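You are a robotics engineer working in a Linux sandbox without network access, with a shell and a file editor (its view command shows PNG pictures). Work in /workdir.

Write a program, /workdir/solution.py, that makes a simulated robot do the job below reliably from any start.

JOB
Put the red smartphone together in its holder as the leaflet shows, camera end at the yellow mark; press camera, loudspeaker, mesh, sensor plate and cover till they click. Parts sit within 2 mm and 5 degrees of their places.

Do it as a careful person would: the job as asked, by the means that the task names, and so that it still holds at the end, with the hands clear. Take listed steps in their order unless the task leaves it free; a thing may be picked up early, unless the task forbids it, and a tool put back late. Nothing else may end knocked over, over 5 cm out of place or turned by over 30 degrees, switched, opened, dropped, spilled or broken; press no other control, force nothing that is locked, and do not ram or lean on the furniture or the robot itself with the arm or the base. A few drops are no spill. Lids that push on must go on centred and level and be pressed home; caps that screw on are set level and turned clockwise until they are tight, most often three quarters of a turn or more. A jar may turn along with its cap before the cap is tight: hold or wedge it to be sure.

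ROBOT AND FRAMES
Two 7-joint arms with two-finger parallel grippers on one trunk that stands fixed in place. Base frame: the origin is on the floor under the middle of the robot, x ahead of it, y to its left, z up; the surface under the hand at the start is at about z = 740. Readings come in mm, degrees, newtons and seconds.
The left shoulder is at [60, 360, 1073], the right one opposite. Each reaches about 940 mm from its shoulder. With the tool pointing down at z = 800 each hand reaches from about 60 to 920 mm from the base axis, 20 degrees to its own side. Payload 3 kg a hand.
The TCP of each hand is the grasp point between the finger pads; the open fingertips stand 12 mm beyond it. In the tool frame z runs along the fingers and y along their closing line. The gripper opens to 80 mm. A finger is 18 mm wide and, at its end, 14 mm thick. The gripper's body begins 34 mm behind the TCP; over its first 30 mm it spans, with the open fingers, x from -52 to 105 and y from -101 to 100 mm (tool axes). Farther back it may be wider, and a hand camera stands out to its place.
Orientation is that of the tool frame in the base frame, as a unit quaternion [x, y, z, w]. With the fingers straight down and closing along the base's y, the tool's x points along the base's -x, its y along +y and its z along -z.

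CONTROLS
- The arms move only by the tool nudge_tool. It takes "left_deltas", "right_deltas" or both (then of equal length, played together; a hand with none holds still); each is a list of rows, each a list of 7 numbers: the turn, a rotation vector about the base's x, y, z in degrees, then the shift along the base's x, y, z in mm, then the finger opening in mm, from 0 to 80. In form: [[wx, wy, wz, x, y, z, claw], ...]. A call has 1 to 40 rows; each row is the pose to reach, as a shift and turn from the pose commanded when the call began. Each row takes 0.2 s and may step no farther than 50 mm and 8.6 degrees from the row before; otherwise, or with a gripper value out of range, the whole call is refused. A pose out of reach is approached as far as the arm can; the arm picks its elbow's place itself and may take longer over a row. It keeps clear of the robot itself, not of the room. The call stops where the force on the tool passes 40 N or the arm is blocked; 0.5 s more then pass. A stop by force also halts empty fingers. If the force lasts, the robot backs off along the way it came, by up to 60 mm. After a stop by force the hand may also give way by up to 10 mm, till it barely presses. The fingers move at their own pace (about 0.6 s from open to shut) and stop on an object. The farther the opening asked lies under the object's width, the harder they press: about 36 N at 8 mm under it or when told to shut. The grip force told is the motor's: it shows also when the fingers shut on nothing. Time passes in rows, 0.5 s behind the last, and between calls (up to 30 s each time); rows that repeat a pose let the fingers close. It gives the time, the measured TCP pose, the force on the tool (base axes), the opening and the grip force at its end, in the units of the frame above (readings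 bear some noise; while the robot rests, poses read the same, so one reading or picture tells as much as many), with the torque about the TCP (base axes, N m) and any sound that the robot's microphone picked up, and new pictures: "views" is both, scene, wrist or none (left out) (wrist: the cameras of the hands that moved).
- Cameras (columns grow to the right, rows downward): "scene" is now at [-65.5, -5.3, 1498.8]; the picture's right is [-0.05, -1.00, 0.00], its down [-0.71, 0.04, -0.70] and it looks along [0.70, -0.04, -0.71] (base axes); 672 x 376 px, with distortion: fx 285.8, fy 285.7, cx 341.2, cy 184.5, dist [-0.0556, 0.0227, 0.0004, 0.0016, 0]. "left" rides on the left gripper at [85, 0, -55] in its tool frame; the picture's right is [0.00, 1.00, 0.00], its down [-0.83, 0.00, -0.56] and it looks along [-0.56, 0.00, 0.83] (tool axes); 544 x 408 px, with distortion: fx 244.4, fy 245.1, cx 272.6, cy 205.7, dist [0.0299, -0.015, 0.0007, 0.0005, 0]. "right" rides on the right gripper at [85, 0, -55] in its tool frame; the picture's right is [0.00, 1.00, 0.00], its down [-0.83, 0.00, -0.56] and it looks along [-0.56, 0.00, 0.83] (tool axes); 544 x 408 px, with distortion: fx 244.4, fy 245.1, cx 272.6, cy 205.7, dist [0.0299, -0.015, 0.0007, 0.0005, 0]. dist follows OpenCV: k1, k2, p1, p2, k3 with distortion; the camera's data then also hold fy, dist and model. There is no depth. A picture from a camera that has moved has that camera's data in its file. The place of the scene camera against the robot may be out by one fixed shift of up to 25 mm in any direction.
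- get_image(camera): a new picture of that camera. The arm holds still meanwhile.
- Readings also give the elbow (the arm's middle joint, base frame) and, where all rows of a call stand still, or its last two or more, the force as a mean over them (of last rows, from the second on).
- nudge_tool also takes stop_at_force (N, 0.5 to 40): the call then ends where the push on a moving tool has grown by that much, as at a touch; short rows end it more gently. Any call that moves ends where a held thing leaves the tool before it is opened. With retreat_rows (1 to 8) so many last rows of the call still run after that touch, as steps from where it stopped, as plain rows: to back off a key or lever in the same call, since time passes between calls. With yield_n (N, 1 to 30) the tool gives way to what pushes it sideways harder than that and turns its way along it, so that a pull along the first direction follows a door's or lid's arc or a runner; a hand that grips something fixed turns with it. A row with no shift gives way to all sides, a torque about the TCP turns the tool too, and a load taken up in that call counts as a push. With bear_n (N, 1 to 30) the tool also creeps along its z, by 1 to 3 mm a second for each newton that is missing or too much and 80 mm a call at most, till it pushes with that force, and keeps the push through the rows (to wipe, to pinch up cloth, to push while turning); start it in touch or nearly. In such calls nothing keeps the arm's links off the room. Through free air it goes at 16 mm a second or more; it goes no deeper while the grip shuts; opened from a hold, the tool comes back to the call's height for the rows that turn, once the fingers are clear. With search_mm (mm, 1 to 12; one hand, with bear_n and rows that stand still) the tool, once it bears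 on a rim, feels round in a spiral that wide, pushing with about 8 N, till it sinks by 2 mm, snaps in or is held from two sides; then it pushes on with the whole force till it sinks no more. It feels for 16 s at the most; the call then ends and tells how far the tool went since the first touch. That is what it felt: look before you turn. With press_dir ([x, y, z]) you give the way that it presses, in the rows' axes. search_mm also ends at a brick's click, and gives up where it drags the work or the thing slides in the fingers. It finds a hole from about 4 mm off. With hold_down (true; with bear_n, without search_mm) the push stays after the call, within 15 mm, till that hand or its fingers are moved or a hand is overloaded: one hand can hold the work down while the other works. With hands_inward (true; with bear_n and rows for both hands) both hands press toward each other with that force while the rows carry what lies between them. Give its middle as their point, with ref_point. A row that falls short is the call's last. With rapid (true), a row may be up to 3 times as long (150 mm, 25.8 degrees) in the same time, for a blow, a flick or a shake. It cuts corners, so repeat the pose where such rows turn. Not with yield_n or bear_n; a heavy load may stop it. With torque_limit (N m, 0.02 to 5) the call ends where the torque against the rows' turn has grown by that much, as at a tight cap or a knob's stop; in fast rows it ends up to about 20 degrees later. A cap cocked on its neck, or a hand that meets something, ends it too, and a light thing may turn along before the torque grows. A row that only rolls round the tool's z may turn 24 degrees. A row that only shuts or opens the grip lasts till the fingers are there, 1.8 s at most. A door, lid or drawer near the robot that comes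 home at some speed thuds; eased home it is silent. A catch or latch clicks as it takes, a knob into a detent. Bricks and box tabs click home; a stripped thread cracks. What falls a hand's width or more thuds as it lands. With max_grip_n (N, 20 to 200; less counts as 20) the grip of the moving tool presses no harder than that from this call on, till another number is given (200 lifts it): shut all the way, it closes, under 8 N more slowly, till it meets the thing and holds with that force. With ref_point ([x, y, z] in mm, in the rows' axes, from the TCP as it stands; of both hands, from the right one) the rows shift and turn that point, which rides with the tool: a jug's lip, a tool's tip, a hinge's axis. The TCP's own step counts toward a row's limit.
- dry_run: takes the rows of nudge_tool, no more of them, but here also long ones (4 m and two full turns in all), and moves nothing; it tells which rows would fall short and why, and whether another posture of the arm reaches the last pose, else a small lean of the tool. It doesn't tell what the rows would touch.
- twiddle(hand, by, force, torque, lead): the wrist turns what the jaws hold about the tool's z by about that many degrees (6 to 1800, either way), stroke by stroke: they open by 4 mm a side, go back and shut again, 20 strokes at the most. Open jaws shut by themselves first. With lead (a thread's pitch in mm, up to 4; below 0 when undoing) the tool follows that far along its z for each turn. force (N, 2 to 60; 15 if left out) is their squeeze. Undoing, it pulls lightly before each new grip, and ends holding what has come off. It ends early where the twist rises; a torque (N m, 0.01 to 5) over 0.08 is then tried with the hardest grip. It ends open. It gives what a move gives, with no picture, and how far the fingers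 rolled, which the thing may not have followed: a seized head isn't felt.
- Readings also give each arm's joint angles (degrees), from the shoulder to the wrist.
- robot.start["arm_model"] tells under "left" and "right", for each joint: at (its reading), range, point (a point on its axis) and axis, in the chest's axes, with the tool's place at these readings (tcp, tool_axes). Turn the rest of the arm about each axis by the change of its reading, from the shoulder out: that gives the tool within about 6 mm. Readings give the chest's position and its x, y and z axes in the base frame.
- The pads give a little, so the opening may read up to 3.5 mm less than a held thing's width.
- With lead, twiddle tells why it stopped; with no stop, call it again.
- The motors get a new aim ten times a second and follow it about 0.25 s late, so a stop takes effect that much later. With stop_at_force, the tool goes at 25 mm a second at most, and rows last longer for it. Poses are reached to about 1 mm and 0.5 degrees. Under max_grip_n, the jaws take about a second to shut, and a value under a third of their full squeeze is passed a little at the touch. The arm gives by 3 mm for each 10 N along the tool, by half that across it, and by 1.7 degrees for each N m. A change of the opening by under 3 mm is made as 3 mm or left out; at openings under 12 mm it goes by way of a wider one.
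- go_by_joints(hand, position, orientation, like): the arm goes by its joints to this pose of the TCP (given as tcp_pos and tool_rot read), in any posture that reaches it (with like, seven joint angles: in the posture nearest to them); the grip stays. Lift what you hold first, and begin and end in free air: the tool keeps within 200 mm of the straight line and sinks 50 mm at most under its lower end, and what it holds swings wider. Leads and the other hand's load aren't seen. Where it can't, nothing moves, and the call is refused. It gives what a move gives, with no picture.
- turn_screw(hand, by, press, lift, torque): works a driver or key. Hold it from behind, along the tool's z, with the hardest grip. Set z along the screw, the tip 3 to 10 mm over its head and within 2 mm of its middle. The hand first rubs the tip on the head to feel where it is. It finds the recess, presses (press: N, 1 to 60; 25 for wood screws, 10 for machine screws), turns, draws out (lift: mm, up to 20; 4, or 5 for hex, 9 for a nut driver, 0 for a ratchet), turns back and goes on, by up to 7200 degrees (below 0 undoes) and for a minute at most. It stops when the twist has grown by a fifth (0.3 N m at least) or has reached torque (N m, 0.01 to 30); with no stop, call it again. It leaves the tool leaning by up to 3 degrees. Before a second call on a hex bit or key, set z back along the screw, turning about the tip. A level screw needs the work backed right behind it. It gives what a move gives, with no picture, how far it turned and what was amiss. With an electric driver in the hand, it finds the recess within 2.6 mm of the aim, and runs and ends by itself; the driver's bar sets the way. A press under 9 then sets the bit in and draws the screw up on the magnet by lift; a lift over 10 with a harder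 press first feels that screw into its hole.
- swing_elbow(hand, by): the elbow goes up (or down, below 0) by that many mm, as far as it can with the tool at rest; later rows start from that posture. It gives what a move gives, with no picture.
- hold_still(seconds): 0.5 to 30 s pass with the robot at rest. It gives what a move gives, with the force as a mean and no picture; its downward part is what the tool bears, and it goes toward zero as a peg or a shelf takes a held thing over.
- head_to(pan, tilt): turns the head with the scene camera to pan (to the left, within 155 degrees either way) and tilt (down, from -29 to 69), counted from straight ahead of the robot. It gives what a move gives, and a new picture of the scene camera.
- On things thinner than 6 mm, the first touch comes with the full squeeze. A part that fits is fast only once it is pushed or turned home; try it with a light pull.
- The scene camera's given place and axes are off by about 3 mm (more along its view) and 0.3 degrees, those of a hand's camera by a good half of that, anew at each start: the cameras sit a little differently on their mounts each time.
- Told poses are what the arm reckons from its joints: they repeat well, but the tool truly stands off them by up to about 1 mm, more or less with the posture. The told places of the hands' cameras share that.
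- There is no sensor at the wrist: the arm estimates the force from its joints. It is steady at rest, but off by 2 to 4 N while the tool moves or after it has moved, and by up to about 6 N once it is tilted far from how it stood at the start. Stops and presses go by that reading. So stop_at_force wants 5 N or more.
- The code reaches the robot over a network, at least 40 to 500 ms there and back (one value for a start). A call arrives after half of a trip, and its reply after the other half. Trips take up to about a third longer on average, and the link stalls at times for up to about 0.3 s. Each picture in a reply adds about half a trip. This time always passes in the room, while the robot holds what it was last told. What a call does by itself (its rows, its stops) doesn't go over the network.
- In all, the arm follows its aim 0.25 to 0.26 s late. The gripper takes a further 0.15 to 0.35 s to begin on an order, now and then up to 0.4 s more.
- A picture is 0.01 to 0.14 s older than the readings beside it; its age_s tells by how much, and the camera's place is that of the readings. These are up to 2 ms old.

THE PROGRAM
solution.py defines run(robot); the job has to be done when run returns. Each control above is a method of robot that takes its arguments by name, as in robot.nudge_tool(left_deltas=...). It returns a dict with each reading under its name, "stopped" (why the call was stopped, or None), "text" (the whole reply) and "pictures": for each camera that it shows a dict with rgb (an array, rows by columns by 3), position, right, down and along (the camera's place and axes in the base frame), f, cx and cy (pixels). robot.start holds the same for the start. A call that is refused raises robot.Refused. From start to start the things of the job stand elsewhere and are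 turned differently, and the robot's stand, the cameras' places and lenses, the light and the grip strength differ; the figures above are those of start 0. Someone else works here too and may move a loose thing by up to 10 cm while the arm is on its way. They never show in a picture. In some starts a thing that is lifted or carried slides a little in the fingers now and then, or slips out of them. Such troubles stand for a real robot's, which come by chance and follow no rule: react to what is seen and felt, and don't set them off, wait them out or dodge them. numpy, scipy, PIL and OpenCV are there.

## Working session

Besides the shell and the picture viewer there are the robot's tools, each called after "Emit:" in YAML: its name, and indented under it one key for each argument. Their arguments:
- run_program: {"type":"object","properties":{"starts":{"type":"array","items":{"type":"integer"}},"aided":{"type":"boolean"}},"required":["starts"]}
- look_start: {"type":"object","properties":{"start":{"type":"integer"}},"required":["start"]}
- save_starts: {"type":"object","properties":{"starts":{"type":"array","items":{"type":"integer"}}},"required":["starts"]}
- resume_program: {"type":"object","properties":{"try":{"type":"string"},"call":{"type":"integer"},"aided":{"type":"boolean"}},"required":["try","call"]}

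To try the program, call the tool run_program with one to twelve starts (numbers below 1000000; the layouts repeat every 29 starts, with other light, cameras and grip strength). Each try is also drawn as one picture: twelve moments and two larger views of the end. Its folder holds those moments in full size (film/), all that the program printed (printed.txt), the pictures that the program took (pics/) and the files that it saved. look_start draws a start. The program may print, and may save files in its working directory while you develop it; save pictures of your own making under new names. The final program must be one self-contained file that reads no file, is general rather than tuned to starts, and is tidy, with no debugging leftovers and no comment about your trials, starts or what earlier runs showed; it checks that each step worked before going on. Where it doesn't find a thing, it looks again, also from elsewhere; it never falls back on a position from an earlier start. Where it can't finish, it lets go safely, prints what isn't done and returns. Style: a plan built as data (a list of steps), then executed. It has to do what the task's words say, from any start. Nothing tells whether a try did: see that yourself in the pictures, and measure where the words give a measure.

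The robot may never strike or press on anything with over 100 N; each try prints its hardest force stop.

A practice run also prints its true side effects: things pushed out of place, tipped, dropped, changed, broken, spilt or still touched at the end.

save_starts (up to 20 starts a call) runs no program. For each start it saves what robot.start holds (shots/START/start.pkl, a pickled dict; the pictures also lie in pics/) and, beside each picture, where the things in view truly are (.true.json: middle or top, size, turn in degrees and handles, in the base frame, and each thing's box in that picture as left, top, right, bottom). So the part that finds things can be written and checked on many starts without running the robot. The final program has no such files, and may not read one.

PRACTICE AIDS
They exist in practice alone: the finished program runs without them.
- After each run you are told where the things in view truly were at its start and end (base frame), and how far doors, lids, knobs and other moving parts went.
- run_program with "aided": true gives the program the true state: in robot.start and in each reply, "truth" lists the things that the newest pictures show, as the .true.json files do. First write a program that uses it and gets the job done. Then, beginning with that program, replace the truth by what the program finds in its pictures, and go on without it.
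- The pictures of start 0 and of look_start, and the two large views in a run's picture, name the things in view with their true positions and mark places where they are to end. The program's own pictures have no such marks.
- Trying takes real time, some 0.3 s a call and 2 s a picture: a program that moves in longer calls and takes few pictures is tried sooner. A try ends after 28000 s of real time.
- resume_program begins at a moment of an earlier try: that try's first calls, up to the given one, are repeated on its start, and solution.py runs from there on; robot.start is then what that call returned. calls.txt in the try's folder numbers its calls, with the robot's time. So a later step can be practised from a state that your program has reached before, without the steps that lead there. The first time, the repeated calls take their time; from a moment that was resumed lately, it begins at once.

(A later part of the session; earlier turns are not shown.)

```bash
cd /workdir/runs && f(){ sed -n "/===== $2/,\$p" $1/trace.txt | grep -v 'spot\|phone\|sighted\|turned' | awk '/\[s[0-9]+\]/{k=$0;sub(/.*\] \(/,"",k); if(k==p) next; p=k} {print}' | sed 's/  */ /g' | cut -c1-150 | head -$3; }; f 019_start2 sensor 42; echo ...; f 019_start2 cover 50
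```

```text
#164 ===== sensor plate real 236
#164 lead [ 782.34 -219.37 750. 0. 0. -90. ] 0
#165 [s070] ([784.0, -219.0, 750.0], -90.0, 0, [748.0, 753.0])
#165 above right [ 0. 0. -0.8 0. 0. 90. ] 65 0 [ 784.16 -218.59 749.16 -0.13 -0.19 -89.84] 0.88
#166 both [ 783.77 -218.69 750.22 -1.01 -0.26 -89.9 ] 0.81 lift [0.12 0.19]
#166 SITS? [189.64 4.52 -8.04 0. 0. 0.05] proud -8.04
#168 at grip right [ 0. 0. -0.8 0. 0. 90. ] 0 65 0 True [-0.03 0.11 0.12 0. 0. 0.09]
#169 gap 50.9
#169 [s072] ([784.0, -220.0, 750.0], -90.0, 0, [748.0, 753.0])
#169 true-held [ 0.33 -1.1 -0.34] tilt 0 exp 0.0
#169 held [ 0.02 0. -0.47 -0.33 0. 0. ] 0.75
#171 [s073] ([828.0, -32.0, 793.0], -89.0, 12, [786.0, 800.0])
#172 [s074] ([780.0, -30.0, 766.0], -90.0, 0, [764.0, 769.0])
#172 true-held [ 0.39 -0.92 -0.17] tilt 0 exp 0.3
#172 held [ 0.02 0. -0.03 -0.04 0. 0. ] 0.76
#176 placed None [ 0.2 -0.28 1.21 -0.14 0.23 -0.22]
#178 lead [779.39 -28.89 758.91 0. 0. -90.01] 0
#179 [s075] ([780.0, -30.0, 761.0], -90.0, 0, [758.0, 763.0])
#179 above right [ 0. 0. -0.8 0. 0. 90. ] 56 0 [780.37 -28.83 758.91 0.89 1.43 -89.54] 0.82
#180 both [780.47 -28.89 758.72 1.06 1.34 -89.56] 0.78 lift [0.6 0.2]
#180 SITS? [-0.21 1.37 -0.05 1.06 1.35 0.35] proud 0.76
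#183 at grip right [ 0. 0. -0.8 0. 0. 90. ] 0 56 0 True [ 0.27 -0.24 0.13 -0.23 0. 0.19]
#184 gap 50.9
#184 [s077] ([780.0, -29.0, 761.0], -90.0, 0, [758.0, 763.0])
#184 true-held [-0.47 -0.23 1.95] tilt 0 exp 0.2
#184 held [-0.04 -0. 0.37 0.81 -0. -0. ] 0.62
#186 [s078] ([827.0, -32.0, 795.0], -90.0, 11, [788.0, 801.0])
#187 [s079] ([778.0, -30.0, 768.0], -90.0, 1, [765.0, 770.0])
#187 true-held [-0.72 -0.55 1.48] tilt 1 exp 0.1
#187 held [ 0.01 0. 0.07 0.06 0. -0. ] 0.69
#190 placed None [ 0.02 0.26 0.75 0.08 -0. -0.05]
#192 lead [779.16 -29.25 758.71 0. 0. -90.18] 0
#193 [s080] ([779.0, -30.0, 761.0], -90.0, 0, [758.0, 763.0])
#193 above right [ 0. 0. -0.8 0. 0. 90. ] 56 0 [779.41 -29.54 758.71 0.61 0.63 -90.34] 0.83
#194 both [779.11 -29.56 759.28 0.62 -0.01 -90.64] 0.81 lift [0.01 0.12]
#194 SITS? [ 0.18 0.12 0.73 0.62 -0.01 -0.39] proud 0.85
#197 pressed 22 : snap [ 1.89 0.63 -0.9 0.23 -0.34 -0.12]
!! sensor plate: the right arm stopped (stopped in row 3 (right hand): the held thing left the tool); trying again
#200 lead [779.11 -29.56 759.28 0.62 -0.01 -90.64] 0
#201 [s082] ([779.0, -29.0, 760.0], -90.0, 0, [757.0, 762.0])
#201 above right [ 0. 0. -0.8 0. 0. 90. ] 56 0 [778.82 -28.83 759.28 -1.1 -0.66 -90.59] 0.86
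#202 both [779.7 -28.68 757.86 0.94 0.51 -90.11] 0.82 lift [0.23 0.18]
...
#239 ===== cover real 346
#239 lead [866.98 97.38 740. 0. 0. 10. ] 0
#242 [s101] ([873.0, 94.0, 745.0], 12.0, 0, [740.0, 750.0])
#242 above left None 0 None [873.52 94.65 739.07 0.01 -0.33 12.3 ] 0.77
#243 both [873.6 94.62 738.94 0.08 -0.28 12.31] 0.73 lift [0.14 0.09]
#243 SITS? [-124.76 126.28 -14.84 0. 0. 102.35] proud -14.84
#243 drag [-23.77 7.75 0. ]
#248 lead [849.83 102.37 738.94 0. 0. 12.31] 0
#249 [s103] ([851.0, 99.0, 745.0], 11.0, 0, [740.0, 750.0])
#249 above left [ 0. 38.4 6.35 0. -15. -90. ] 72 None [850.54 100.44 738.98 0.33 0.89 10.94] 0.56
#250 both [850.51 100.43 738.89 0.36 0.88 10.94] 0.55 lift [0.44 0.39]
#250 SITS? [-130.56 103.19 -14.89 0. 0. 100.97] proud -14.89
#253 at grip left [ 0. 48. 6.35 0. -15. -90. ] 0 72 None True [-0.11 0.43 0.16 -0.09 0.11 0.14]
#254 gap 57.1
#255 aside [714.38 167.02 750.1 0. 0. -83.37]
#260 lead [714.38 167.02 750.1 0. 0. -83.37] 0
#262 [s105] ([714.0, 167.0, 748.0], -84.0, 0, [743.0, 753.0])
#262 above left [ 0. 0. 4.2 0. 0. 90. ] 72 0 [706.47 166.66 743.33 2.81 -2.54 -83.98] 0.36
#263 both [708.74 167.09 742.57 1.5 0.57 -83.74] 0.46 lift [0.29 1.62]
#263 SITS? [-197.13 -38.62 -11.21 1.5 0.08 6.28] proud -9.59
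#265 at grip left [ 0. 0. 4.2 0. 0. 90. ] 0 72 0 True [ 0.03 0.13 0.07 -0.03 -0. -0.06]
#266 gap 57.1
#266 true-held [ 5.35 -0.63 0.29] tilt 0 exp 1.5
#266 held [ 0.03 0. 0.1 -0.38 -0. -0. ] 0.36
#268 [s108] ([754.0, -31.0, 779.0], -90.0, 1, [772.0, 785.0])
#269 [s109] ([752.0, -30.0, 770.0], -90.0, 1, [763.0, 776.0])
#269 true-held [ 4.49 -0.25 0.52] tilt 1 exp 0.2
#269 held [ 0.03 0. -0.12 0.01 0. -0. ] 0.38
#270 placed None [ 0.52 0.2 6.78 -0.14 -0.23 -0.09]
#272 lead [747.8 -29.41 753.57 0. 0. -90.02] 0
#273 [s110] ([754.0, -31.0, 764.0], -90.0, 2, [757.0, 772.0])
#273 above left [ 0. 0. 4.2 0. 0. 90. ] 63 0 [745.89 -30.19 759.75 0.28 0.17 -89.85] 0.36
#274 both [746.8 -30.14 759.68 -0.15 0.23 -89.94] 0.37 lift [0.12 0.16]
#274 SITS? [ 0.59 -1.13 6.05 0. 0. 0.09] proud 6.05
#278 at grip left [ 0. 0. 4.2 0. 0. 90. ] 0 72 0 True [ 0.27 0.41 0.08 0.23 0.11 -0.4 ]
#279 gap 57.1
#279 [s112] ([755.0, -31.0, 765.0], -90.0, 2, [757.0, 772.0])
#279 true-held [ 7.99 -1.02 0.3 ] tilt 2 exp 0.2
#279 held [ 0.08 0. -0.02 -0.52 0. -0. ] 0.3
#280 aside [714.38 167.02 750.1 0. 0. -83.37]
#285 lead [714.38 167.02 750.1 0. 0. -83.37] 0
#286 [s113] ([722.0, 167.0, 748.0], -83.0, 0, [743.0, 753.0])
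#286 above left [ 0. 0. 4.2 0. 0. 90. ] 72 0 [715.64 166.98 743.1 2.36 -0.88 -83.01] 0.41
#287 both [717.94 167.36 742.65 1.41 0.25 -82.9 ] 0.5 lift [0.13 1.53]
#287 SITS? [-196.89 -30.09 -10.98 1.41 0.09 7.12] proud -9.45
#289 at grip left [ 0. 0. 4.2 0. 0. 90. ] 0 72 0 True [ 0. -0.14 -0.06 0.18 -0.39 0.21]
#290 gap 57.1
#290 true-held [ 4.11 -0.89 0.37] tilt 0 exp 1.5
#290 held [ 0.01 0. 0.19 -0.45 -0. -0. ] 0.37
#292 [s116] ([755.0, -30.0, 779.0], -90.0, 1, [773.0, 785.0])
```

```bash
cd /workdir; ls; wc -l src/*.py; cat src/a_head.py src/b1_vision.py
```

```text
Ml.npy
Mr.npy
a1.py
base.py
dev.py
devhooks.py
geo.py
holders.pkl
lay.py
m.png
m2.png
mk.sh
mont.py
old
pics
runs
shots
show.py
solution.py
src
st.py
start0
sub.py
t1.py
t2.py
t3.py
t4.py
t5.py
t6.py
t7.py
t8.py
t9.py
tab.py
v1.py
v2.py
v3.py
v4.py
x1.py
x2.py
x3.py
x4.py
x5.py
x6.py
x7.py
x8.py
xc.py
xd.py
  216 src/a_head.py
  204 src/b1_vision.py
   47 src/b2_spot.py
  160 src/c_arm.py
   97 src/d_plan.py
  514 src/e_job.py
 1238 total
"""Assemble the red smartphone in its holder, in the order of the leaflet.

Every thing is known as a small 3-D model. A thing is found by drawing its model
into the hand camera's picture and moving it till drawing and picture agree. Each
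part is measured where it lies, again in the fingers over its place, and once more
after it has been let go.

Units are mm, degrees and newtons; poses are 4 x 4 matrices in the base frame.
A thing's own axes: y toward the phone's camera end, x to the right of that, z up
from its foot.
"""
from collections import namedtuple
from functools import cache
from itertools import product

import cv2
import numpy as np
from scipy import fft
from scipy.spatial.transform import Rotation

inv = np.linalg.inv


# ---------------------------------------------------------------- poses

def move(shift=(0, 0, 0), turn=(0, 0, 0)):
    """The pose with this shift and this rotation vector."""
    pose = np.eye(4)
    pose[:3, :3] = Rotation.from_rotvec(np.array(turn, float), degrees=True).as_matrix()
    pose[:3, 3] = shift
    return pose


def level(place, yaw=0.0):
    return move(place, (0, 0, yaw))


def turn_of(pose):
    return Rotation.from_matrix(pose[:3, :3]).as_rotvec(degrees=True)


def gap_between(a, b):
    """Shift and turn from pose a to pose b, in the axes of a."""
    step = inv(a) @ b
    return np.r_[step[:3, 3], turn_of(step)]


def yaw_of(pose):
    return np.degrees(np.arctan2(pose[1, 0] - pose[0, 1], pose[0, 0] + pose[1, 1]))


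def heading(vector):
    return np.degrees(np.arctan2(vector[1], vector[0]))


def tilt_of(pose):
    return np.degrees(np.arccos(np.clip(pose[2, 2], -1, 1)))


def wrap(angle):
    return (angle + 180) % 360 - 180


def raised(pose, by):
    return move((0, 0, by)) @ pose


def carry(pose, points):
    return np.asarray(points, float) @ pose[:3, :3].T + pose[:3, 3]


# ---------------------------------------------------------------- models

COLOURS = {
    'black': (24, 25, 28), 'soot': (16, 17, 20), 'slate': (36, 37, 42), 'grey': (90, 88, 95),
    'silver': (135, 132, 136), 'white': (160, 157, 162), 'glass': (25, 26, 38),
    'orange': (120, 72, 40), 'gold': (150, 115, 62), 'brass': (115, 78, 35),
    'green': (32, 70, 50), 'moss': (20, 42, 32), 'navy': (22, 32, 55), 'blue': (30, 46, 80),
    'yellow': (150, 128, 42), 'red': (100, 30, 38), 'rose': (112, 45, 58), 'flank': (50, 55, 60)}


def outline(x, y, width, length, radius, z):
    """Corners of a level rectangle with rounded corners."""
    radius = min(radius, width / 2 - 1e-3, length / 2 - 1e-3)
    arc = np.radians([0, 22.5, 45, 67.5, 90] if radius > 0 else [45])
    return [[x + sx * (width / 2 - radius) + radius * np.cos(a + k * np.pi / 2),
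             y + sy * (length / 2 - radius) + radius * np.sin(a + k * np.pi / 2), z]
            for k, (sx, sy) in enumerate([(1, 1), (-1, 1), (-1, -1), (1, -1)]) for a in arc]


def block(x, y, width, length, radius, z0, z1, top, side=None):
    """A block as patches: each is a colour and the corners of a convex body."""
    foot, lid = (outline(x, y, width, length, radius, z) for z in (z0, z1))
    return [(colour, corners) for colour, corners in ((side, foot + lid), (top, lid)) if colour]


def disc(x, y, diameter, z0, z1, top, side=None):
    return block(x, y, diameter, diameter, diameter, z0, z1, top, side)


def wall(x, y, width, length, z0, z1, peak):
    """A black wall whose top slopes up to a ridge."""
    inset = min(width, length) - 0.01
    return [('black', outline(x, y, width, length, 0, z0) + outline(x, y, width, length, 0, z1)
             + outline(x, y, width - inset, length - inset, 0, peak))]


class Model:
    """A thing's size (width, length, height) and its patches, lowest first."""

    def __init__(self, size, blocks, symmetric=False, glossy=False):
        self.size, self.symmetric = np.array(size, float), symmetric
        self.tint = np.eye(3, dtype=np.float32) - 0.27 * glossy    # takes most of the brightness out of a colour
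        self.patches = [(colour, np.array(corners, float)) for block in blocks for colour, corners in block]
        heights = np.vstack([corners for _, corners in self.patches])[:, 2]
        self.foot, self.top = heights.min(), heights.max()


SIDES = (-1, 1)
FLOOR = 3.0                 # the pockets' floor over the frame's foot
RIDGE = 1.8                 # the pockets' walls over their floor
HOLDER_TOP = 12.0           # over the table
MAT_TOP = 3.0
PLINTH_TOP = 10.0
BRACKET_TOP = 8.3           # over the holder
BRACKETS = [((x * a, y * b, 0), size) for a in SIDES for b in SIDES
            for x, y, size in ((31.9, 58.5, (4.8, 17.8)), (25.4, 65.0, (17.8, 4.8)))]


def pocket_wall(x, y, width, length):
    return wall(x, y, width, length, FLOOR, FLOOR + 0.6, FLOOR + RIDGE)


MODELS = {
    'holder': Model((110.8, 158.8, 0.0), [
        block(0, 0, 110.8, 158.8, 5, -HOLDER_TOP, 0, 'blue', 'flank'),
        block(0, 73.8, 30.1, 7.1, 0, 0, 0.1, 'yellow'),
        *[disc(46 * a, 68 * b, 5.9, 0, 1, 'white') for a in SIDES for b in SIDES],
        *[wall(*middle[:2], *size, 0, 4.7, BRACKET_TOP) for middle, size in BRACKETS]]),
    'frame': Model((58.0, 124.0, FLOOR), [
        block(0, 0, 58, 124, 8.1, 0, 1.6, 'slate', 'flank'),
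        block(0, 0, 54.4, 120.6, 6.2, 1.6, FLOOR, 'grey', 'slate'),
        block(-9, -9.7, 22, 40, 0, FLOOR, FLOOR, 'soot'),
        block(14, -9.7, 7, 54, 0, FLOOR, FLOOR, 'orange'),
        *[pocket_wall(0, 59.65 * a, 44, 1.1) for a in SIDES],
        *[pocket_wall(26.65 * a, 0, 1.1, 110) for a in SIDES],
        *[pocket_wall(0, y, 53.3, 2) for y in (44.5, 19.7, -39.1)],
        *[pocket_wall(25.4 * a, 32.1, 2, 24.8) for a in SIDES],
        *[pocket_wall(x, 52.1, 2, 15.1) for x in (-0.3, 13.85)],
        pocket_wall(0.3, -49.4, 2, 20.5)]),
    'camera': Model((23.8, 12.8, 4.4), [
        block(0, 0, 23.8, 12.8, 3.5, 0, 4.4, 'black', 'soot'),
        disc(5.5, 0, 6.6, 4.4, 6.6, 'silver', 'flank'), disc(-5.5, 0, 9.4, 4.4, 6.6, 'silver', 'flank'),
        disc(5.5, 0, 3.5, 6.6, 6.6, 'glass'), disc(-5.5, 0, 6.4, 6.6, 6.6, 'glass')]),
    'earpiece': Model((11.4, 12.8, 5.0), [
        block(0, 0, 11.4, 12.8, 1, 0, 5, 'silver', 'flank'),
        block(0, 0, 2.9, 8.9, 1.2, 5, 5, 'soot')], True),
    'motor': Model((10.4, 12.8, 5.0), [
        block(0, 0, 10.4, 12.8, 3.3, 0, 5, 'gold', 'flank'),
        disc(0, 0, 7.2, 5, 5, 'brass'), disc(0, 0, 5.8, 5, 5, 'gold')], True),
    'loudspeaker': Model((24.0, 18.2, 4.0), [
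        block(0, 0, 23.9, 18.1, 3.4, 0, 4, 'slate', 'black'),
        block(0, -4.15, 19, 4.4, 0, 4, 4, 'soot'),
        *[block(0, -4.15 + 3.85 * a, 17.9, 0.9, 0, 4, 4.3, None, 'black') for a in SIDES],
        *[block(10.9 * a, -4.15, 0.9, 5.4, 0, 4, 4.3, None, 'black') for a in SIDES],
        block(0, 4.47, 14.75, 6.7, 0.3, 4, 4.85, 'silver', 'flank')]),
    'mesh': Model((20.0, 5.8, 3.0), [
        block(0, 0, 20, 5.8, 1.35, 0, 3, 'black', 'soot'),
        *[block(2.38 * k, 0, 1.4, 2.6, 0, 3, 3, 'grey') for k in range(-3, 4)]], True),
    'port board': Model((24.6, 18.2, 4.0), [
        block(0, 0, 24.6, 18.2, 3.2, 0, 1.1, 'moss', 'moss'),
        block(0, 5.43, 22.2, 7.25, 0, 1.1, 3.8, 'green', 'moss'),
        block(-6.36, -5.2, 6.1, 7.3, 0.8, 1.1, 3.9, 'black', 'soot'),
        block(4, -5.2, 9.05, 7.4, 1.2, 1.1, 4.1, 'silver', 'flank'),
        block(3, 5.4, 10.1, 3.2, 0.4, 3.8, 4.3, 'gold')]),
    'main board': Model((48.0, 22.0, 3.5), [
        block(0, 0, 48, 22, 0.8, 0, 1, 'navy', 'navy'),
        block(4.37, 3, 9, 9, 0, 1, 1.5, 'soot', 'soot'),
        block(18.35, 0, 11.15, 19.3, 0.5, 1, 3.5, 'orange', 'slate'),
        block(-13.9, 0, 20.25, 19.3, 0.5, 1, 3.5, 'silver', 'flank')]),
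    'sensor plate': Model((51.4, 22.0, 2.2), [
        *[block(25.2 * a, 0, 1, 20.2, 0, -2, 0, None, 'black') for a in SIDES],
        block(0, 0, 51.4, 22, 1.4, 0, 2.2, 'slate', 'black'),
        block(-19.14, 0, 3.57, 16.2, 0, 2.2, 2.2, 'orange'), block(-12, 0, 13, 3.57, 0, 2.2, 2.2, 'orange'),
        block(0, 0, 12.2, 14.2, 5.05, 2.2, 2.65, 'white')]),
    'battery': Model((51.4, 56.0, 5.6), [
        block(0, 0, 51.4, 56, 1.4, 0, 5.6, 'white', 'silver'),
        block(0, 24.9, 51.4, 6.2, 0, 5.6, 5.6, 'orange')]),
    'cover': Model((58.0, 124.0, 9.8), [
        block(0, 0, 58, 124, 8.1, 0, 9.8, 'red', 'flank'),
        disc(-19, 52.3, 9, 9.8, 9.8, 'black'), disc(-8, 52.3, 6.2, 9.8, 9.8, 'black'),
        block(0, 31.7, 10.8, 14, 4.6, 9.8, 9.8, 'rose')], glossy=True),
}

TIP = 12.0                  # fingertips beyond the TCP
FINGER_WIDTH = 18.0
FINGER_THICK = 14.0
DOWN = move(turn=(0, 180, 0))   # fingers straight down, hand camera on the robot's side
TIPS = move((0, 0, TIP)) @ DOWN  # tool to the point between the fingertips; its z runs back up the fingers


def finger_model(gap):
    """The black pads and the metal behind them, from the point between the fingertips."""
    def patch(colour, side, xs, profile):
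        return colour, [[x, side * (gap / 2 + y), z] for x in xs for y, z in profile]

    near, far, low, high = -9.1, 9.95, 2.95, 16.75
    fingers = []
    for a in SIDES:
        pad = patch('black', a, (near, far), [(0.7, low), (9.3, low), (9.3, high), (0.7, high)])
        dome = patch('black', a, (near + 3.6, far - 3.6), [(0, 0.65), (0, 19.05)])
        fingers.append([patch('silver', a, [near], [(7, low), (14, low), (14.15, high), (7, high)]),
                        patch('white', a, (near, far), [(7.3, high), (18.3, high + 9)]),
                        ('black', pad[1] + dome[1]),
                        patch('slate', a, (near, far), [(0.7, high), (9.3, high)])])
    return Model((FINGER_WIDTH, gap + 2 * FINGER_THICK, high), fingers)

# ---------------------------------------------------------------- pictures

def told_camera(picture):
    axes = np.stack([picture['right'], picture['down'], picture['along']], axis=1)
    return move(picture['position'], Rotation.from_matrix(axes).as_rotvec(degrees=True))


class Shot:
    """A picture without distortion and its camera's pose; for a hand's camera also the fingers' pose and gap."""

    def __init__(self, picture, camera, tips=None, gap=80.0):
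        self.lens = np.array([[picture['f'], 0, picture['cx']],
                              [0, picture.get('fy', picture['f']), picture['cy']], [0, 0, 1]])
        height, width = picture['rgb'].shape[:2]
        maps = cv2.initUndistortRectifyMap(self.lens, np.array(picture.get('dist', np.zeros(5)), float),
                                           None, self.lens, (width, height), cv2.CV_32FC1)
        self.rgb = cv2.remap(picture['rgb'].astype(np.float32), *maps, cv2.INTER_CUBIC,
                             borderMode=cv2.BORDER_REPLICATE)
        self.camera, self.tips, self.gap = camera, tips, gap
        inside = (maps[0] > 2) & (maps[0] < width - 3) & (maps[1] > 2) & (maps[1] < height - 3)
        self.open_view = self.clear = inside    # all but the hand, with and without the fingertips
        if tips is None:
            return
        hand = np.zeros(inside.shape, np.uint8)
        hand[int(self.pixels(carry(tips, [40, 0, 45]))[1]) - 3:] = 1
        for a in SIDES:
            link = [[x, a * (gap / 2 + y), z] for x in (-11, 11) for y, z in ((9, 19), (16, 15), (16, 46), (45, 40))]
            fill_hull(hand, self.pixels(carry(tips, link)))
        self.open_view = inside & (hand == 0)
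        for _, points in faces(self, finger_model(gap), tips):
            fill_hull(hand, points)
        self.clear = inside & (grown(hand, 2) == 0)

    def matrix(self, pose):
        return self.lens @ (inv(self.camera) @ pose)[:3]

    def pixels(self, points):
        image = carry(inv(self.camera), points) @ self.lens.T
        return image[..., :2] / np.maximum(image[..., 2:], 1e-3)

    def from_above(self, centre, size, scale):
        """The level plane through centre, seen from above: picture, what of it is seen, pixel to base xy."""
        to_base = np.array([[1, 0, centre[0] * scale - size / 2], [0, -1, centre[1] * scale + size / 2], [0, 0, scale]]) / scale
        plane = self.matrix(move((0, 0, centre[2])))[:, [0, 1, 3]] @ to_base
        flags = cv2.INTER_LINEAR | cv2.WARP_INVERSE_MAP
        seen = cv2.warpPerspective(self.clear.astype(np.float32), plane, (size, size), flags=flags) > 0.99
        columns, rows = np.meshgrid(np.arange(size), np.arange(size))
        seen &= plane[2, 0] * columns + plane[2, 1] * rows + plane[2, 2] > 0
        image = cv2.warpPerspective(self.rgb, plane, (size, size), flags=flags)
        return cv2.GaussianBlur(image, (0, 0), 0.7), seen, to_base


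def fill_hull(mask, points):
    hull = cv2.convexHull(np.clip(points, -3000, 3000).astype(np.float32))
    cv2.fillConvexPoly(mask, np.round(hull).astype(np.int32), 1)


def grown(mask, by):
    return cv2.dilate(mask, cv2.getStructuringElement(cv2.MORPH_ELLIPSE, (2 * by + 1, 2 * by + 1)))


def project_faces(matrix, model):
    """The model's patches in pixels, in drawing order."""
    images = [(colour, corners @ matrix[:, :3].T + matrix[:, 3]) for colour, corners in model.patches]
    return [(colour, (image[:, :2] / np.maximum(image[:, 2:], 1e-3)).astype(np.float32)) for colour, image in images]


def faces(shot, model, pose):
    return project_faces(shot.matrix(pose), model)


def draw(patches, box, sharpness=1.25):
    """Each colour's share of each pixel in the box, and the share that no patch covers."""
    left, top, width, height = box
    shares, rest = {}, np.ones((height, width), np.float32)
    for colour, points in reversed(patches):
        share = shares.setdefault(colour, np.zeros_like(rest))
        x0, y0 = np.maximum(np.floor(points.min(axis=0)) - 3, (left, top)).astype(int)
        x1, y1 = np.minimum(np.ceil(points.max(axis=0)) + 4, (left + width, top + height)).astype(int)
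        if x0 >= x1 or y0 >= y1:
            continue
        hull = cv2.convexHull(points)[:, 0]
        edges = np.roll(hull, -1, axis=0) - hull
        lengths = np.hypot(*edges.T)
        real = lengths > 0.01
        if real.sum() < 3:
            continue
        normals = np.stack([-edges[real, 1], edges[real, 0]], axis=1) / lengths[real, None]
        by_row = normals[:, 1:] * np.arange(y0, y1, dtype=np.float32) - (normals * hull[real]).sum(1, keepdims=True)
        by_column = normals[:, :1] * np.arange(x0, x1, dtype=np.float32)
        depth = (by_row[:, :, None] + by_column[:, None, :]).min(axis=0)
        window = np.s_[y0 - top:y1 - top, x0 - left:x1 - left]
        cover = (0.5 + 0.5 * np.tanh(depth * np.float32(sharpness))) * rest[window]
        share[window] += cover
        rest[window] -= cover
    return shares, rest


class Comparison:
    """One picture against the drawing of a thing in front of its scenery."""

    def __init__(self, shot, model, pose, behind, before, held, blur):
        self.shot, self.model, self.blur = shot, model, blur
        region = np.zeros(shot.clear.shape, np.uint8)
        for _, points in faces(shot, model, pose):
            fill_hull(region, points)
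        hidden = np.zeros_like(region)
        for other, its_pose in before:
            for _, points in faces(shot, other, its_pose):
                fill_hull(hidden, points)
        region = grown(region, int(4 + 2 * blur)) & (shot.open_view if held else shot.clear) & (1 - grown(hidden, 2))
        self.pixels = int(region.sum())
        if self.pixels < 80:
            return
        self.box = left, top, width, height = cv2.boundingRect(region)
        self.mask = region[top:top + height, left:left + width].astype(np.float32)
        self.used = self.mask > 0
        self.norms = [self.smooth(self.mask, s) + 1e-6 for s in (blur, 3 + 2 * blur)]
        self.seen = self.edges(shot.rgb[top:top + height, left:left + width] @ model.tint)
        backdrop, bare = draw([], self.box)
        layers = []
        for other, its_pose in reversed(behind):
            backdrop, rest = draw(faces(shot, other, its_pose), self.box)
            layers += [share * bare for share in backdrop.values() if (share * bare).sum() > 2]
            bare = bare * rest
        self.backdrop = np.stack(layers + [bare], axis=2)

    @staticmethod
    def smooth(image, sigma):
        return cv2.GaussianBlur(image, (0, 0), sigma).reshape(image.shape) if sigma else image

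    def edges(self, image):
        """Band-pass within the mask, so that soft shadows count for little."""
        image = image * self.mask[..., None]
        fine = self.smooth(image, self.blur) / self.norms[0][..., None]
        return (fine - 0.9 * self.smooth(image, 3 + 2 * self.blur) / self.norms[1][..., None])[self.used].astype(float)

    def layers(self, pose):
        shares, rest = draw(faces(self.shot, self.model, pose), self.box)
        return list(shares), np.concatenate([np.stack(list(shares.values()), axis=2),
                                             self.backdrop * rest[..., None]], axis=2)

    def linearise(self, pose, axes):
        """Normal equations for a small move along the axes, and how much of the picture the thing explains."""
        names, layers = self.layers(pose)
        basis, own = self.edges(layers), len(names)
        usual = np.array([COLOURS[name] for name in names], float) @ self.model.tint
        rest = np.linalg.pinv(basis[:, own:], 1e-4)
        drawn = basis[:, :own] @ usual
        drawn -= basis[:, own:] @ (rest @ drawn)
        gain = np.clip((drawn * self.seen).sum() / ((drawn ** 2).sum() + 1e-6), 0.4, 3.0)
        misfit = ((self.seen - basis[:, own:] @ (rest @ self.seen) - gain * drawn) ** 2).sum()
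        scenery = self.edges(self.backdrop)
        without = ((self.seen - scenery @ (np.linalg.pinv(scenery, 1e-4) @ self.seen)) ** 2).sum()
        pull = np.r_[np.full(own, 0.3 + self.blur), np.full(basis.shape[1] - own, 0.01)]
        wanted = np.vstack([gain * usual, np.full((basis.shape[1] - own, 3), 60.0)])
        weight = np.ones(len(basis))
        for _ in range(3):
            solve = inv(basis.T @ (basis * weight[:, None]) + np.diag(pull))
            colours = solve @ (basis.T @ (self.seen * weight[:, None]) + pull[:, None] * wanted)
            error = self.seen - basis @ colours
            squares = (error ** 2).mean(axis=1)
            weight = 1 / (1 + squares / ((9 * gain) ** 2 + 4 * self.blur * squares.mean()))
        slopes = []
        for axis in axes:
            step = np.eye(6)[axis] * 0.05
            change = (self.layers(pose @ move(step[:3], step[3:]))[1] - layers) @ colours.astype(np.float32)
            slope = self.edges(change) / 0.05
            slopes.append((slope - basis @ (solve @ (basis.T @ (slope * weight[:, None])))).ravel())
        slopes = np.array(slopes).reshape(len(axes), error.size)
        weighted = slopes * np.repeat(weight, 3) / (20 * gain) ** 2
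        return weighted @ slopes.T, weighted @ error.ravel(), misfit, without


Fit = namedtuple('Fit', 'pose score')
ROUGH = (5.0, 4.0, 3.0, 2.0, 1.4, 0.8, 0, 0)
FINE = (2.0, 1.2, 0.6, 0, 0)
QUICK = (2.0, 1.0, 0.5)
GRAIN = 60.0                # the contrast of a bare surface, per pixel


def fit(shots, model, guess, spread, behind=(), before=(), held=False, blurs=FINE):
    """The pose near the guess at which the model looks most like the pictures.

    spread tells how far the guess may be off along and about the thing's own axes (0 holds an axis).
    The score is the part of the contrast in the thing's region that the thing explains.
    """
    spread = np.array(spread, float)
    axes = np.flatnonzero(spread)
    pose, score = guess, 0.0
    for blur in blurs:
        views = [Comparison(shot, model, pose, behind, before, held, blur) for shot in shots]
        terms = [view.linearise(pose, axes) for view in views if view.pixels >= 80]
        if not terms:
            return Fit(guess, 0.0)
        stiffness, force, misfit, without = (sum(term) for term in zip(*terms))
        step = np.zeros(6)
        step[axes] = np.linalg.solve(stiffness + np.diag(spread[axes] ** -2),
                                     force - gap_between(guess, pose)[axes] / spread[axes] ** 2)
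        step /= max(1.0, np.abs(step[:3]).max() / (1 + blur), np.abs(step[3:]).max() / 5)
        pose, score = pose @ move(step[:3], step[3:]), 1 - misfit / without
    return Fit(pose, score)
```

```bash
cd /workdir; cat src/b2_spot.py src/c_arm.py
```

```text
def spot(views, model, height, span, detail=1, count=3):
    """The level poses at which the model, seen from above, best matches the pictures; the best first.

    Each view is a shot and the place round which to search it, as far as span.
    """
    scale = detail * min(1.0, 15 / np.sqrt(model.size[0] * model.size[1]) + 0.1)
    margin = max(4.0, 3 / scale)
    half = int((np.hypot(*model.size[:2]) / 2 + margin) * scale) + 2
    size = fft.next_fast_len(2 * int(span * scale + half), real=True)
    images, seen, to_base = map(np.array, zip(*(
        shot.from_above((*centre[:2], height + model.size[2]), size, scale) for shot, centre in views)))
    images = np.moveaxis(images, 3, 0) * seen
    colours, power, seen = (fft.rfft2(field.astype(np.float32)) for field in (images, (images ** 2).sum(axis=0), seen))

    def mask(kernel):
        return fft.rfft2(kernel.astype(np.float32), (size, size)).conj()[..., None, :, :]

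    def sums(spectrum):
        return fft.irfft2(spectrum, (size, size))[..., :size - 2 * half, :size - 2 * half]

    best, best_yaw = np.zeros((2, len(views), size - 2 * half, size - 2 * half), np.float32)
    for yaw in range(0, 180 if model.symmetric else 360, 10 // detail):
        view = np.array([[scale, 0, 0, half], [0, -scale, 0, half], [0, 0, 0, 1]]) @ level((0, 0, 0), yaw)
        shares, rest = draw(project_faces(view, model), (0, 0, 2 * half + 1, 2 * half + 1), 0.8)
        window = grown((rest < 0.5).astype(np.uint8), int(margin * scale))
        drawn = sum(np.multiply.outer(COLOURS[name], share) for name, share in shares.items())
        # Within the window the picture is taken as gain * drawn + rest * ground, with any colour for the ground.
        whole = mask(window)
        area, total = np.maximum(sums(seen * whole), 1), sums(power * whole)
        ground, ground_area = sums(colours * mask(window * rest)), np.maximum(sums(seen * mask(window * rest ** 2)), 1)
        shared = sums(seen * mask(window * rest * drawn))
        match = sums((colours * mask(window * drawn)).sum(axis=0)) - (shared * ground).sum(axis=0) / ground_area
        strength = sums(seen * mask(window * (drawn ** 2).sum(axis=0))) - (shared ** 2).sum(axis=0) / ground_area
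        gain = np.clip(match / np.maximum(strength, 1), 0.7, 2.2)
        misfit = total - (ground ** 2).sum(axis=0) / ground_area - 2 * gain * match + gain ** 2 * strength
        contrast = total - (sums(colours * whole) ** 2).sum(axis=0) / area
        score = (contrast - misfit) / (np.abs(contrast) + GRAIN * area) * np.clip(2.5 * area / int(window.sum()) - 1.5, 0, 1)
        best_yaw[score > best] = yaw
        best = np.maximum(best, score)
    found = []
    for scores, yaws, plane, _ in [(*view, n) for view in zip(best, best_yaw, to_base) for n in range(count)]:
        row, column = map(int, np.unravel_index(scores.argmax(), scores.shape))
        place = (plane @ (column + half, row + half, 1))[:2]
        found.append(Fit(level((*place, height), yaws[row, column]), float(scores[row, column])))
        cv2.circle(scores, (column, row), half, 0, -1)
    return sorted(found, key=lambda lead: -lead.score)


# ---------------------------------------------------------------- arms

TABLE = 740.0
HOVER = TABLE + 27          # the hand and its load pass over everything at this height
TRAVEL = TABLE + 33
ROW_SHIFT, ROW_TURN = 45.0, 8.0     # the longest step of one row
CARRY_SHIFT = 25.0
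WRIST_BACK, WRIST_SIDE = 219.0, 88.0    # the wrist, from the fingertips
STRETCH = 712.0                         # the wrist's reach from the shoulder
YAW_RANGE = {'left': (-200, 110), 'right': (-110, 200)}  # from the direction in which the arm points
ELBOW_ROOM = 240.0          # round the parked hand


class Trouble(Exception):
    """A try that has to be begun again."""


def lean_and_yaw(tips):
    """The fingers' lean from upright, as a rotation vector in the hand's own axes, and their yaw."""
    axis = np.cross(tips[2, :3], [0, 0, 1])
    lean = axis / (np.linalg.norm(axis) + 1e-12) * tilt_of(tips)
    return lean, yaw_of(tips @ move(turn=-lean))


def hand_points(opening, inner=0):
    """Points on the fingers, which shut by inner mm each, and on the underside of the gripper's body."""
    fingers = product(np.linspace(-9, 9, 5), np.linspace(-inner, FINGER_THICK, 6), (0, 12), SIDES)
    body = product((-105, -50, 0, 52), range(-100, 101, 25), [46])
    return np.array([[x, a * (opening / 2 + y), z] for x, y, z, a in fingers] + list(body))


class Arm:
    """One arm, steered by the pose of the point between its fingertips."""

    def __init__(self, robot, side):
        self.robot, self.side = robot, side
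        start = robot.start
        self.shoulder = (np.array(start['chest position'])
                         + np.array(start['arm_model'][side]['point'][1]) @ np.array(start['chest axes']))
        self.rest = level((500, 1.22 * self.shoulder[1], TABLE + 240))
        self.heard_click = False
        self.note(start)
        self.aim, self.opening = self.tips, 80.0     # as last commanded
        self.load = np.zeros((0, 3))                 # points on the part in the fingers
        self.mount = inv(self.tips) @ told_camera(start['pictures'][side])

    def note(self, reply):
        def reading(name):
            return np.array(reply[f'{self.side}_{name}'], float)

        tool = move(reading('tcp_pos'), Rotation.from_quat(reading('tool_rot')).as_rotvec(degrees=True))
        self.reply, self.tips = reply, tool @ TIPS
        self.gap, self.squeeze = float(reading('grip_width')), float(reading('finger_force'))
        self.heard_click |= any(sound in reply['text'].partition('heard')[2] for sound in ('snap', 'click'))

    def wrist_yaw(self, tips):
        """The yaw of this pose as the wrist would count it, and how far that is inside the wrist's range."""
        low, high = heading(carry(tips, (0, 0, WRIST_BACK)) - self.shoulder) + np.array(YAW_RANGE[self.side])
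        middle = (low + high) / 2
        offset = wrap(lean_and_yaw(tips)[1] - middle)
        return middle + offset, high - middle - abs(offset)

    def overreach(self, tips):
        shoulder = carry(inv(tips), self.shoulder)
        return np.hypot(shoulder[2] - WRIST_BACK, np.hypot(*shoulder[:2]) - WRIST_SIDE) - STRETCH

    def reaches(self, tips):
        apart = np.linalg.norm(tips[:2, 3] - self.rest[:2, 3] * (1, -1)) > ELBOW_ROOM
        return apart and self.overreach(tips) <= 0 and self.wrist_yaw(tips)[1] >= 0

    def drawn_in(self, tips):
        """The pose, moved toward the shoulder if it is out of reach."""
        home = (self.shoulder - tips[:3, 3]) * (1, 1, 0)
        return move(1.1 * max(0, self.overreach(tips)) * home / np.linalg.norm(home)) @ tips

    def clear(self, tips, opening, height):
        """The pose, raised if need be till the hand and its load are above the height."""
        lowest = carry(tips, np.vstack([hand_points(opening), self.load]))[:, 2].min()
        return raised(tips, max(0, height - lowest))

    def line(self, start, end, step=ROW_SHIFT):
        """Poses from start to end, the wrist turning the way that it can."""
        a, b = (np.r_[pose[:3, 3], lean_and_yaw(pose)[0], self.wrist_yaw(pose)[0]] for pose in (start, end))
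        shift, turn = np.linalg.norm(b[:3] - a[:3]), np.linalg.norm(b[3:6] - a[3:6]) + abs(b[6] - a[6])
        step = min(step, CARRY_SHIFT) if len(self.load) else step
        count = int(np.ceil(max(shift / step + turn / 20, turn / ROW_TURN, 1)))
        poses = [level(p[:3], p[6]) @ move(turn=p[3:6]) for p in np.linspace(a, b, count + 1)[1:]]
        return poses if turn < 10 else [self.drawn_in(pose) for pose in poses]

    def play(self, poses, opening=None, **options):
        """Run through the poses; ends early where the robot stops the call."""
        self.opening = self.opening if opening is None else float(np.clip(opening, 0, 80))
        while poses:
            now, rows = self.aim @ inv(TIPS), []
            for self.aim in poses[:40]:
                tool = self.aim @ inv(TIPS)
                rows.append([*turn_of(tool @ inv(now)), *(tool[:3, 3] - now[:3, 3]), self.opening])
                if np.linalg.norm(rows[-1][:3]) > 150:
                    break
            poses = poses[len(rows):]
            self.note(self.robot.nudge_tool(**{f'{self.side}_deltas': np.round(rows, 3).tolist()},
                                            **{k: v for k, v in options.items() if k != 'views' or not poses}))
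            # The robot does not tell its commanded pose; the arm scatters round it by half a millimetre.
            miss = gap_between(self.aim, self.tips)
            lost = self.reply['stopped'] or np.abs(miss[:3]).max() > 2 or np.abs(miss[3:]).max() > 0.8
            self.aim = self.tips if lost else self.aim @ move(0.25 * miss[:3])
            if self.reply['stopped'] or np.abs(miss).max() > 4:
                break
            poses = poses and self.line(self.aim, poses[0])[:-1] + poses
        return self.reply

    def go(self, *stations, opening=None, step=ROW_SHIFT, rest=0, **options):
        """Move through free air, from station to station."""
        for _ in range(3):
            poses = [self.aim]
            for station in stations:
                if np.abs(gap_between(poses[-1], station)).max() > 0.8:
                    poses += self.line(poses[-1], station, step) + [station]
            self.play(poses[1:-1] + [stations[-1]] * (1 + rest), opening, **options)
            if self.reply['stopped']:
                raise Trouble(f"the {self.side} arm stopped ({self.reply['stopped'].split(';')[0]})")
            miss = np.abs(gap_between(self.tips, stations[-1])).max()
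            if miss < 2:
                return
            if miss > 20:
                break
            stations = stations[-1:]
        raise Trouble(f'the {self.side} arm fell short')

    def grip(self, opening, **options):
        self.play([self.aim] * 5, opening, **options)

    def settle(self, target, tolerance):
        """Come down onto the target till the arm happens to stop close to it; False if the hand is held up."""
        poses = self.line(self.aim, target, 3.0)
        for slack in np.linspace(1, 2, 10):
            self.play(poses + [target], stop_at_force=12)
            miss = gap_between(target, self.tips)[:3]
            if self.reply['stopped'] or miss[2] > 1.1:
                return False
            if (np.abs(miss) < slack * np.array(tolerance)).all():
                break
            poses = [raised(target, 2.5), target]
        return True

    def shot(self):
        pictures = self.reply.get('pictures') or {}
        if self.side not in pictures:
            pictures = self.robot.get_image(camera=self.side)['pictures']
        return Shot(pictures[self.side], self.tips @ self.mount, self.tips, self.gap)

    def calibrate(self, pictures):
        """Shift the camera on its mount till the open fingers appear where they are."""
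        for blurs in (ROUGH, FINE):
            shots = [Shot(picture, self.mount, np.eye(4), gap) for picture, gap in pictures]
            seen = fit(shots, finger_model(pictures[0][1]), np.eye(4), [20, 20, 20, 0, 0, 0], held=True, blurs=blurs)
            self.mount = inv(seen.pose) @ self.mount
        return seen.score
```

```bash
cd /workdir; cat src/d_plan.py
```

```text
# ---------------------------------------------------------------- the plan

# seat: the part's place on the frame (the frame's own is in the holder).
# across: the fingers take it by its sides, else by its ends.
# offset: how far off its middle they take it, to clear its neighbours and the holder's brackets.
# height: the fingertips over its foot.  hinge: how far its far edge is tipped up as it is set in.
Step = namedtuple('Step', 'part seat across offset height hinge clicks')
PLAN = [
    Step('frame', (0, 0, 0), True, 0, 0.4, 0, False),
    Step('camera', (-13.7, 52.3, FLOOR), False, 6.7, 2.0, 0, True),
    Step('earpiece', (6.8, 52.3, FLOOR), False, 0, 2.2, 0, False),
    Step('motor', (20.5, 52.3, FLOOR), False, 1.8, 2.8, 7, False),
    Step('loudspeaker', (13.7, -49.6, FLOOR), False, -6.7, 1.8, 0, True),
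    Step('mesh', (13.7, -53.75, FLOOR + 4), False, -3, 1.2, 0, True),
    Step('port board', (-13.4, -49.6, FLOOR), False, 6, 1.8, 0, False),
    Step('main board', (0, 32.1, FLOOR), True, 0, 1.6, 0, False),
    Step('sensor plate', (0, 32.1, FLOOR + 3.6), True, 0, -0.8, 0, True),
    Step('battery', (0, -9.7, FLOOR), True, 0, 2.5, 0, False),
    Step('cover', (0, 0, 1.6), True, 0, 4.2, 0, True),
]
LOOSE_UNDER_COVER = ('earpiece', 'motor', 'port board', 'battery')

LOWEST_EDGE = 8.3           # of a leaning finger, from its middle
LEANS = range(-15, 31, 5)   # about the closing line; below 0 the camera goes down
SWINGS = (0, -10, 10, -20, 20)
BRACKETS_BEGIN = 39.0       # fingers farther than this from the frame's middle meet the holder's brackets
BACK_OF_BENCH = 170.0       # behind the holder's middle, where the leaflet leans
DETOUR = 100.0              # the cost of laying a part down to take it again
TRIES = 10

# hold: the fingertips' pose on the part.  swing: how far the closing fingers turn the part.
# direct: the part can be put into its seat like this.
Way = namedtuple('Way', 'cost hold across width swing direct')
# tips: the fingertips' pose as the part is taken.  way: None for a fingertip on its top.
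# hinge: None if the part cannot go to its seat in this grip.
Grip = namedtuple('Grip', 'arm tips opening way hinge')
Obstacle = namedtuple('Obstacle', 'pose size top')


@cache
def ways_to_hold(step):
    """The ways of taking a part between the fingers, the best first."""
    ways = []
    for across in (True, False):
        width, length = MODELS[step.part].size[[0, 1] if across else [1, 0]]
        planned, long = across == step.across, length > 70
        offsets = np.array([-5, -4, -2, 0, 2, 4, 5]) * (length - 28) / 10 if long else {0, step.offset * planned}
        for flip, lean, offset, swing in product((0, 180), LEANS, offsets if width < 70 else (), SWINGS):
            height = step.height + LOWEST_EDGE * abs(np.sin(np.radians(lean)))
            upright = level((0, offset, height), flip + 90) if across else level((offset, 0, height), flip)
            direct = planned and (abs(offset) < BRACKETS_BEGIN if long else offset == step.offset)
            cost = abs(lean) + 0.2 * abs(offset - step.offset) + 3 * abs(swing) + DETOUR * (not direct)
            ways.append(Way(cost, upright @ move(turn=(0, lean, 0)), across, width, swing, direct))
    return sorted(ways, key=lambda way: way.cost)


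def swung(way):
    """A part turned about the upright through the fingertips."""
    pivot = move(way.hold[:3, 3])
    return pivot @ level((0, 0, 0), way.swing) @ inv(pivot)


def hinged(model, angle):
    """A part tipped about its near edge."""
    edge = move((0, model.size[1] / 2, 0))
    return inv(edge) @ move(turn=(angle, 0, 0)) @ edge


def underside(model):
    width, length = model.size[:2] / 2
    return np.array(list(product(np.linspace(-width, width, 7), np.linspace(-length, length, 13), [model.foot])))


def clearance(points, obstacles):
    """How far the points keep aside from the obstacles that they are not above; 6 mm is plenty."""
    least = 6.0
    for thing in obstacles:
        low = points[points[:, 2] < thing.top]
        least = (np.abs(carry(inv(thing.pose), low)[:, :2]) - thing.size[:2] / 2).max(axis=1).min(initial=least)
    return least


def edge_lift(model, pose):
    """How far its tilt lifts a thing's edges over its middle, across and along."""
    return np.abs(pose[2, :2]) * model.size[:2] / 2


def flattened(pose, height=None):
    return level((*pose[:2, 3], pose[2, 3] if height is None else height), yaw_of(pose))


def steadied(model, pose):
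    """The pose without those tilts that are too slight to be told from none."""
    lean, yaw = lean_and_yaw(pose)
    return level(pose[:3, 3], yaw) @ move(turn=lean * np.r_[edge_lift(model, pose)[::-1] > 0.9, 0])
```

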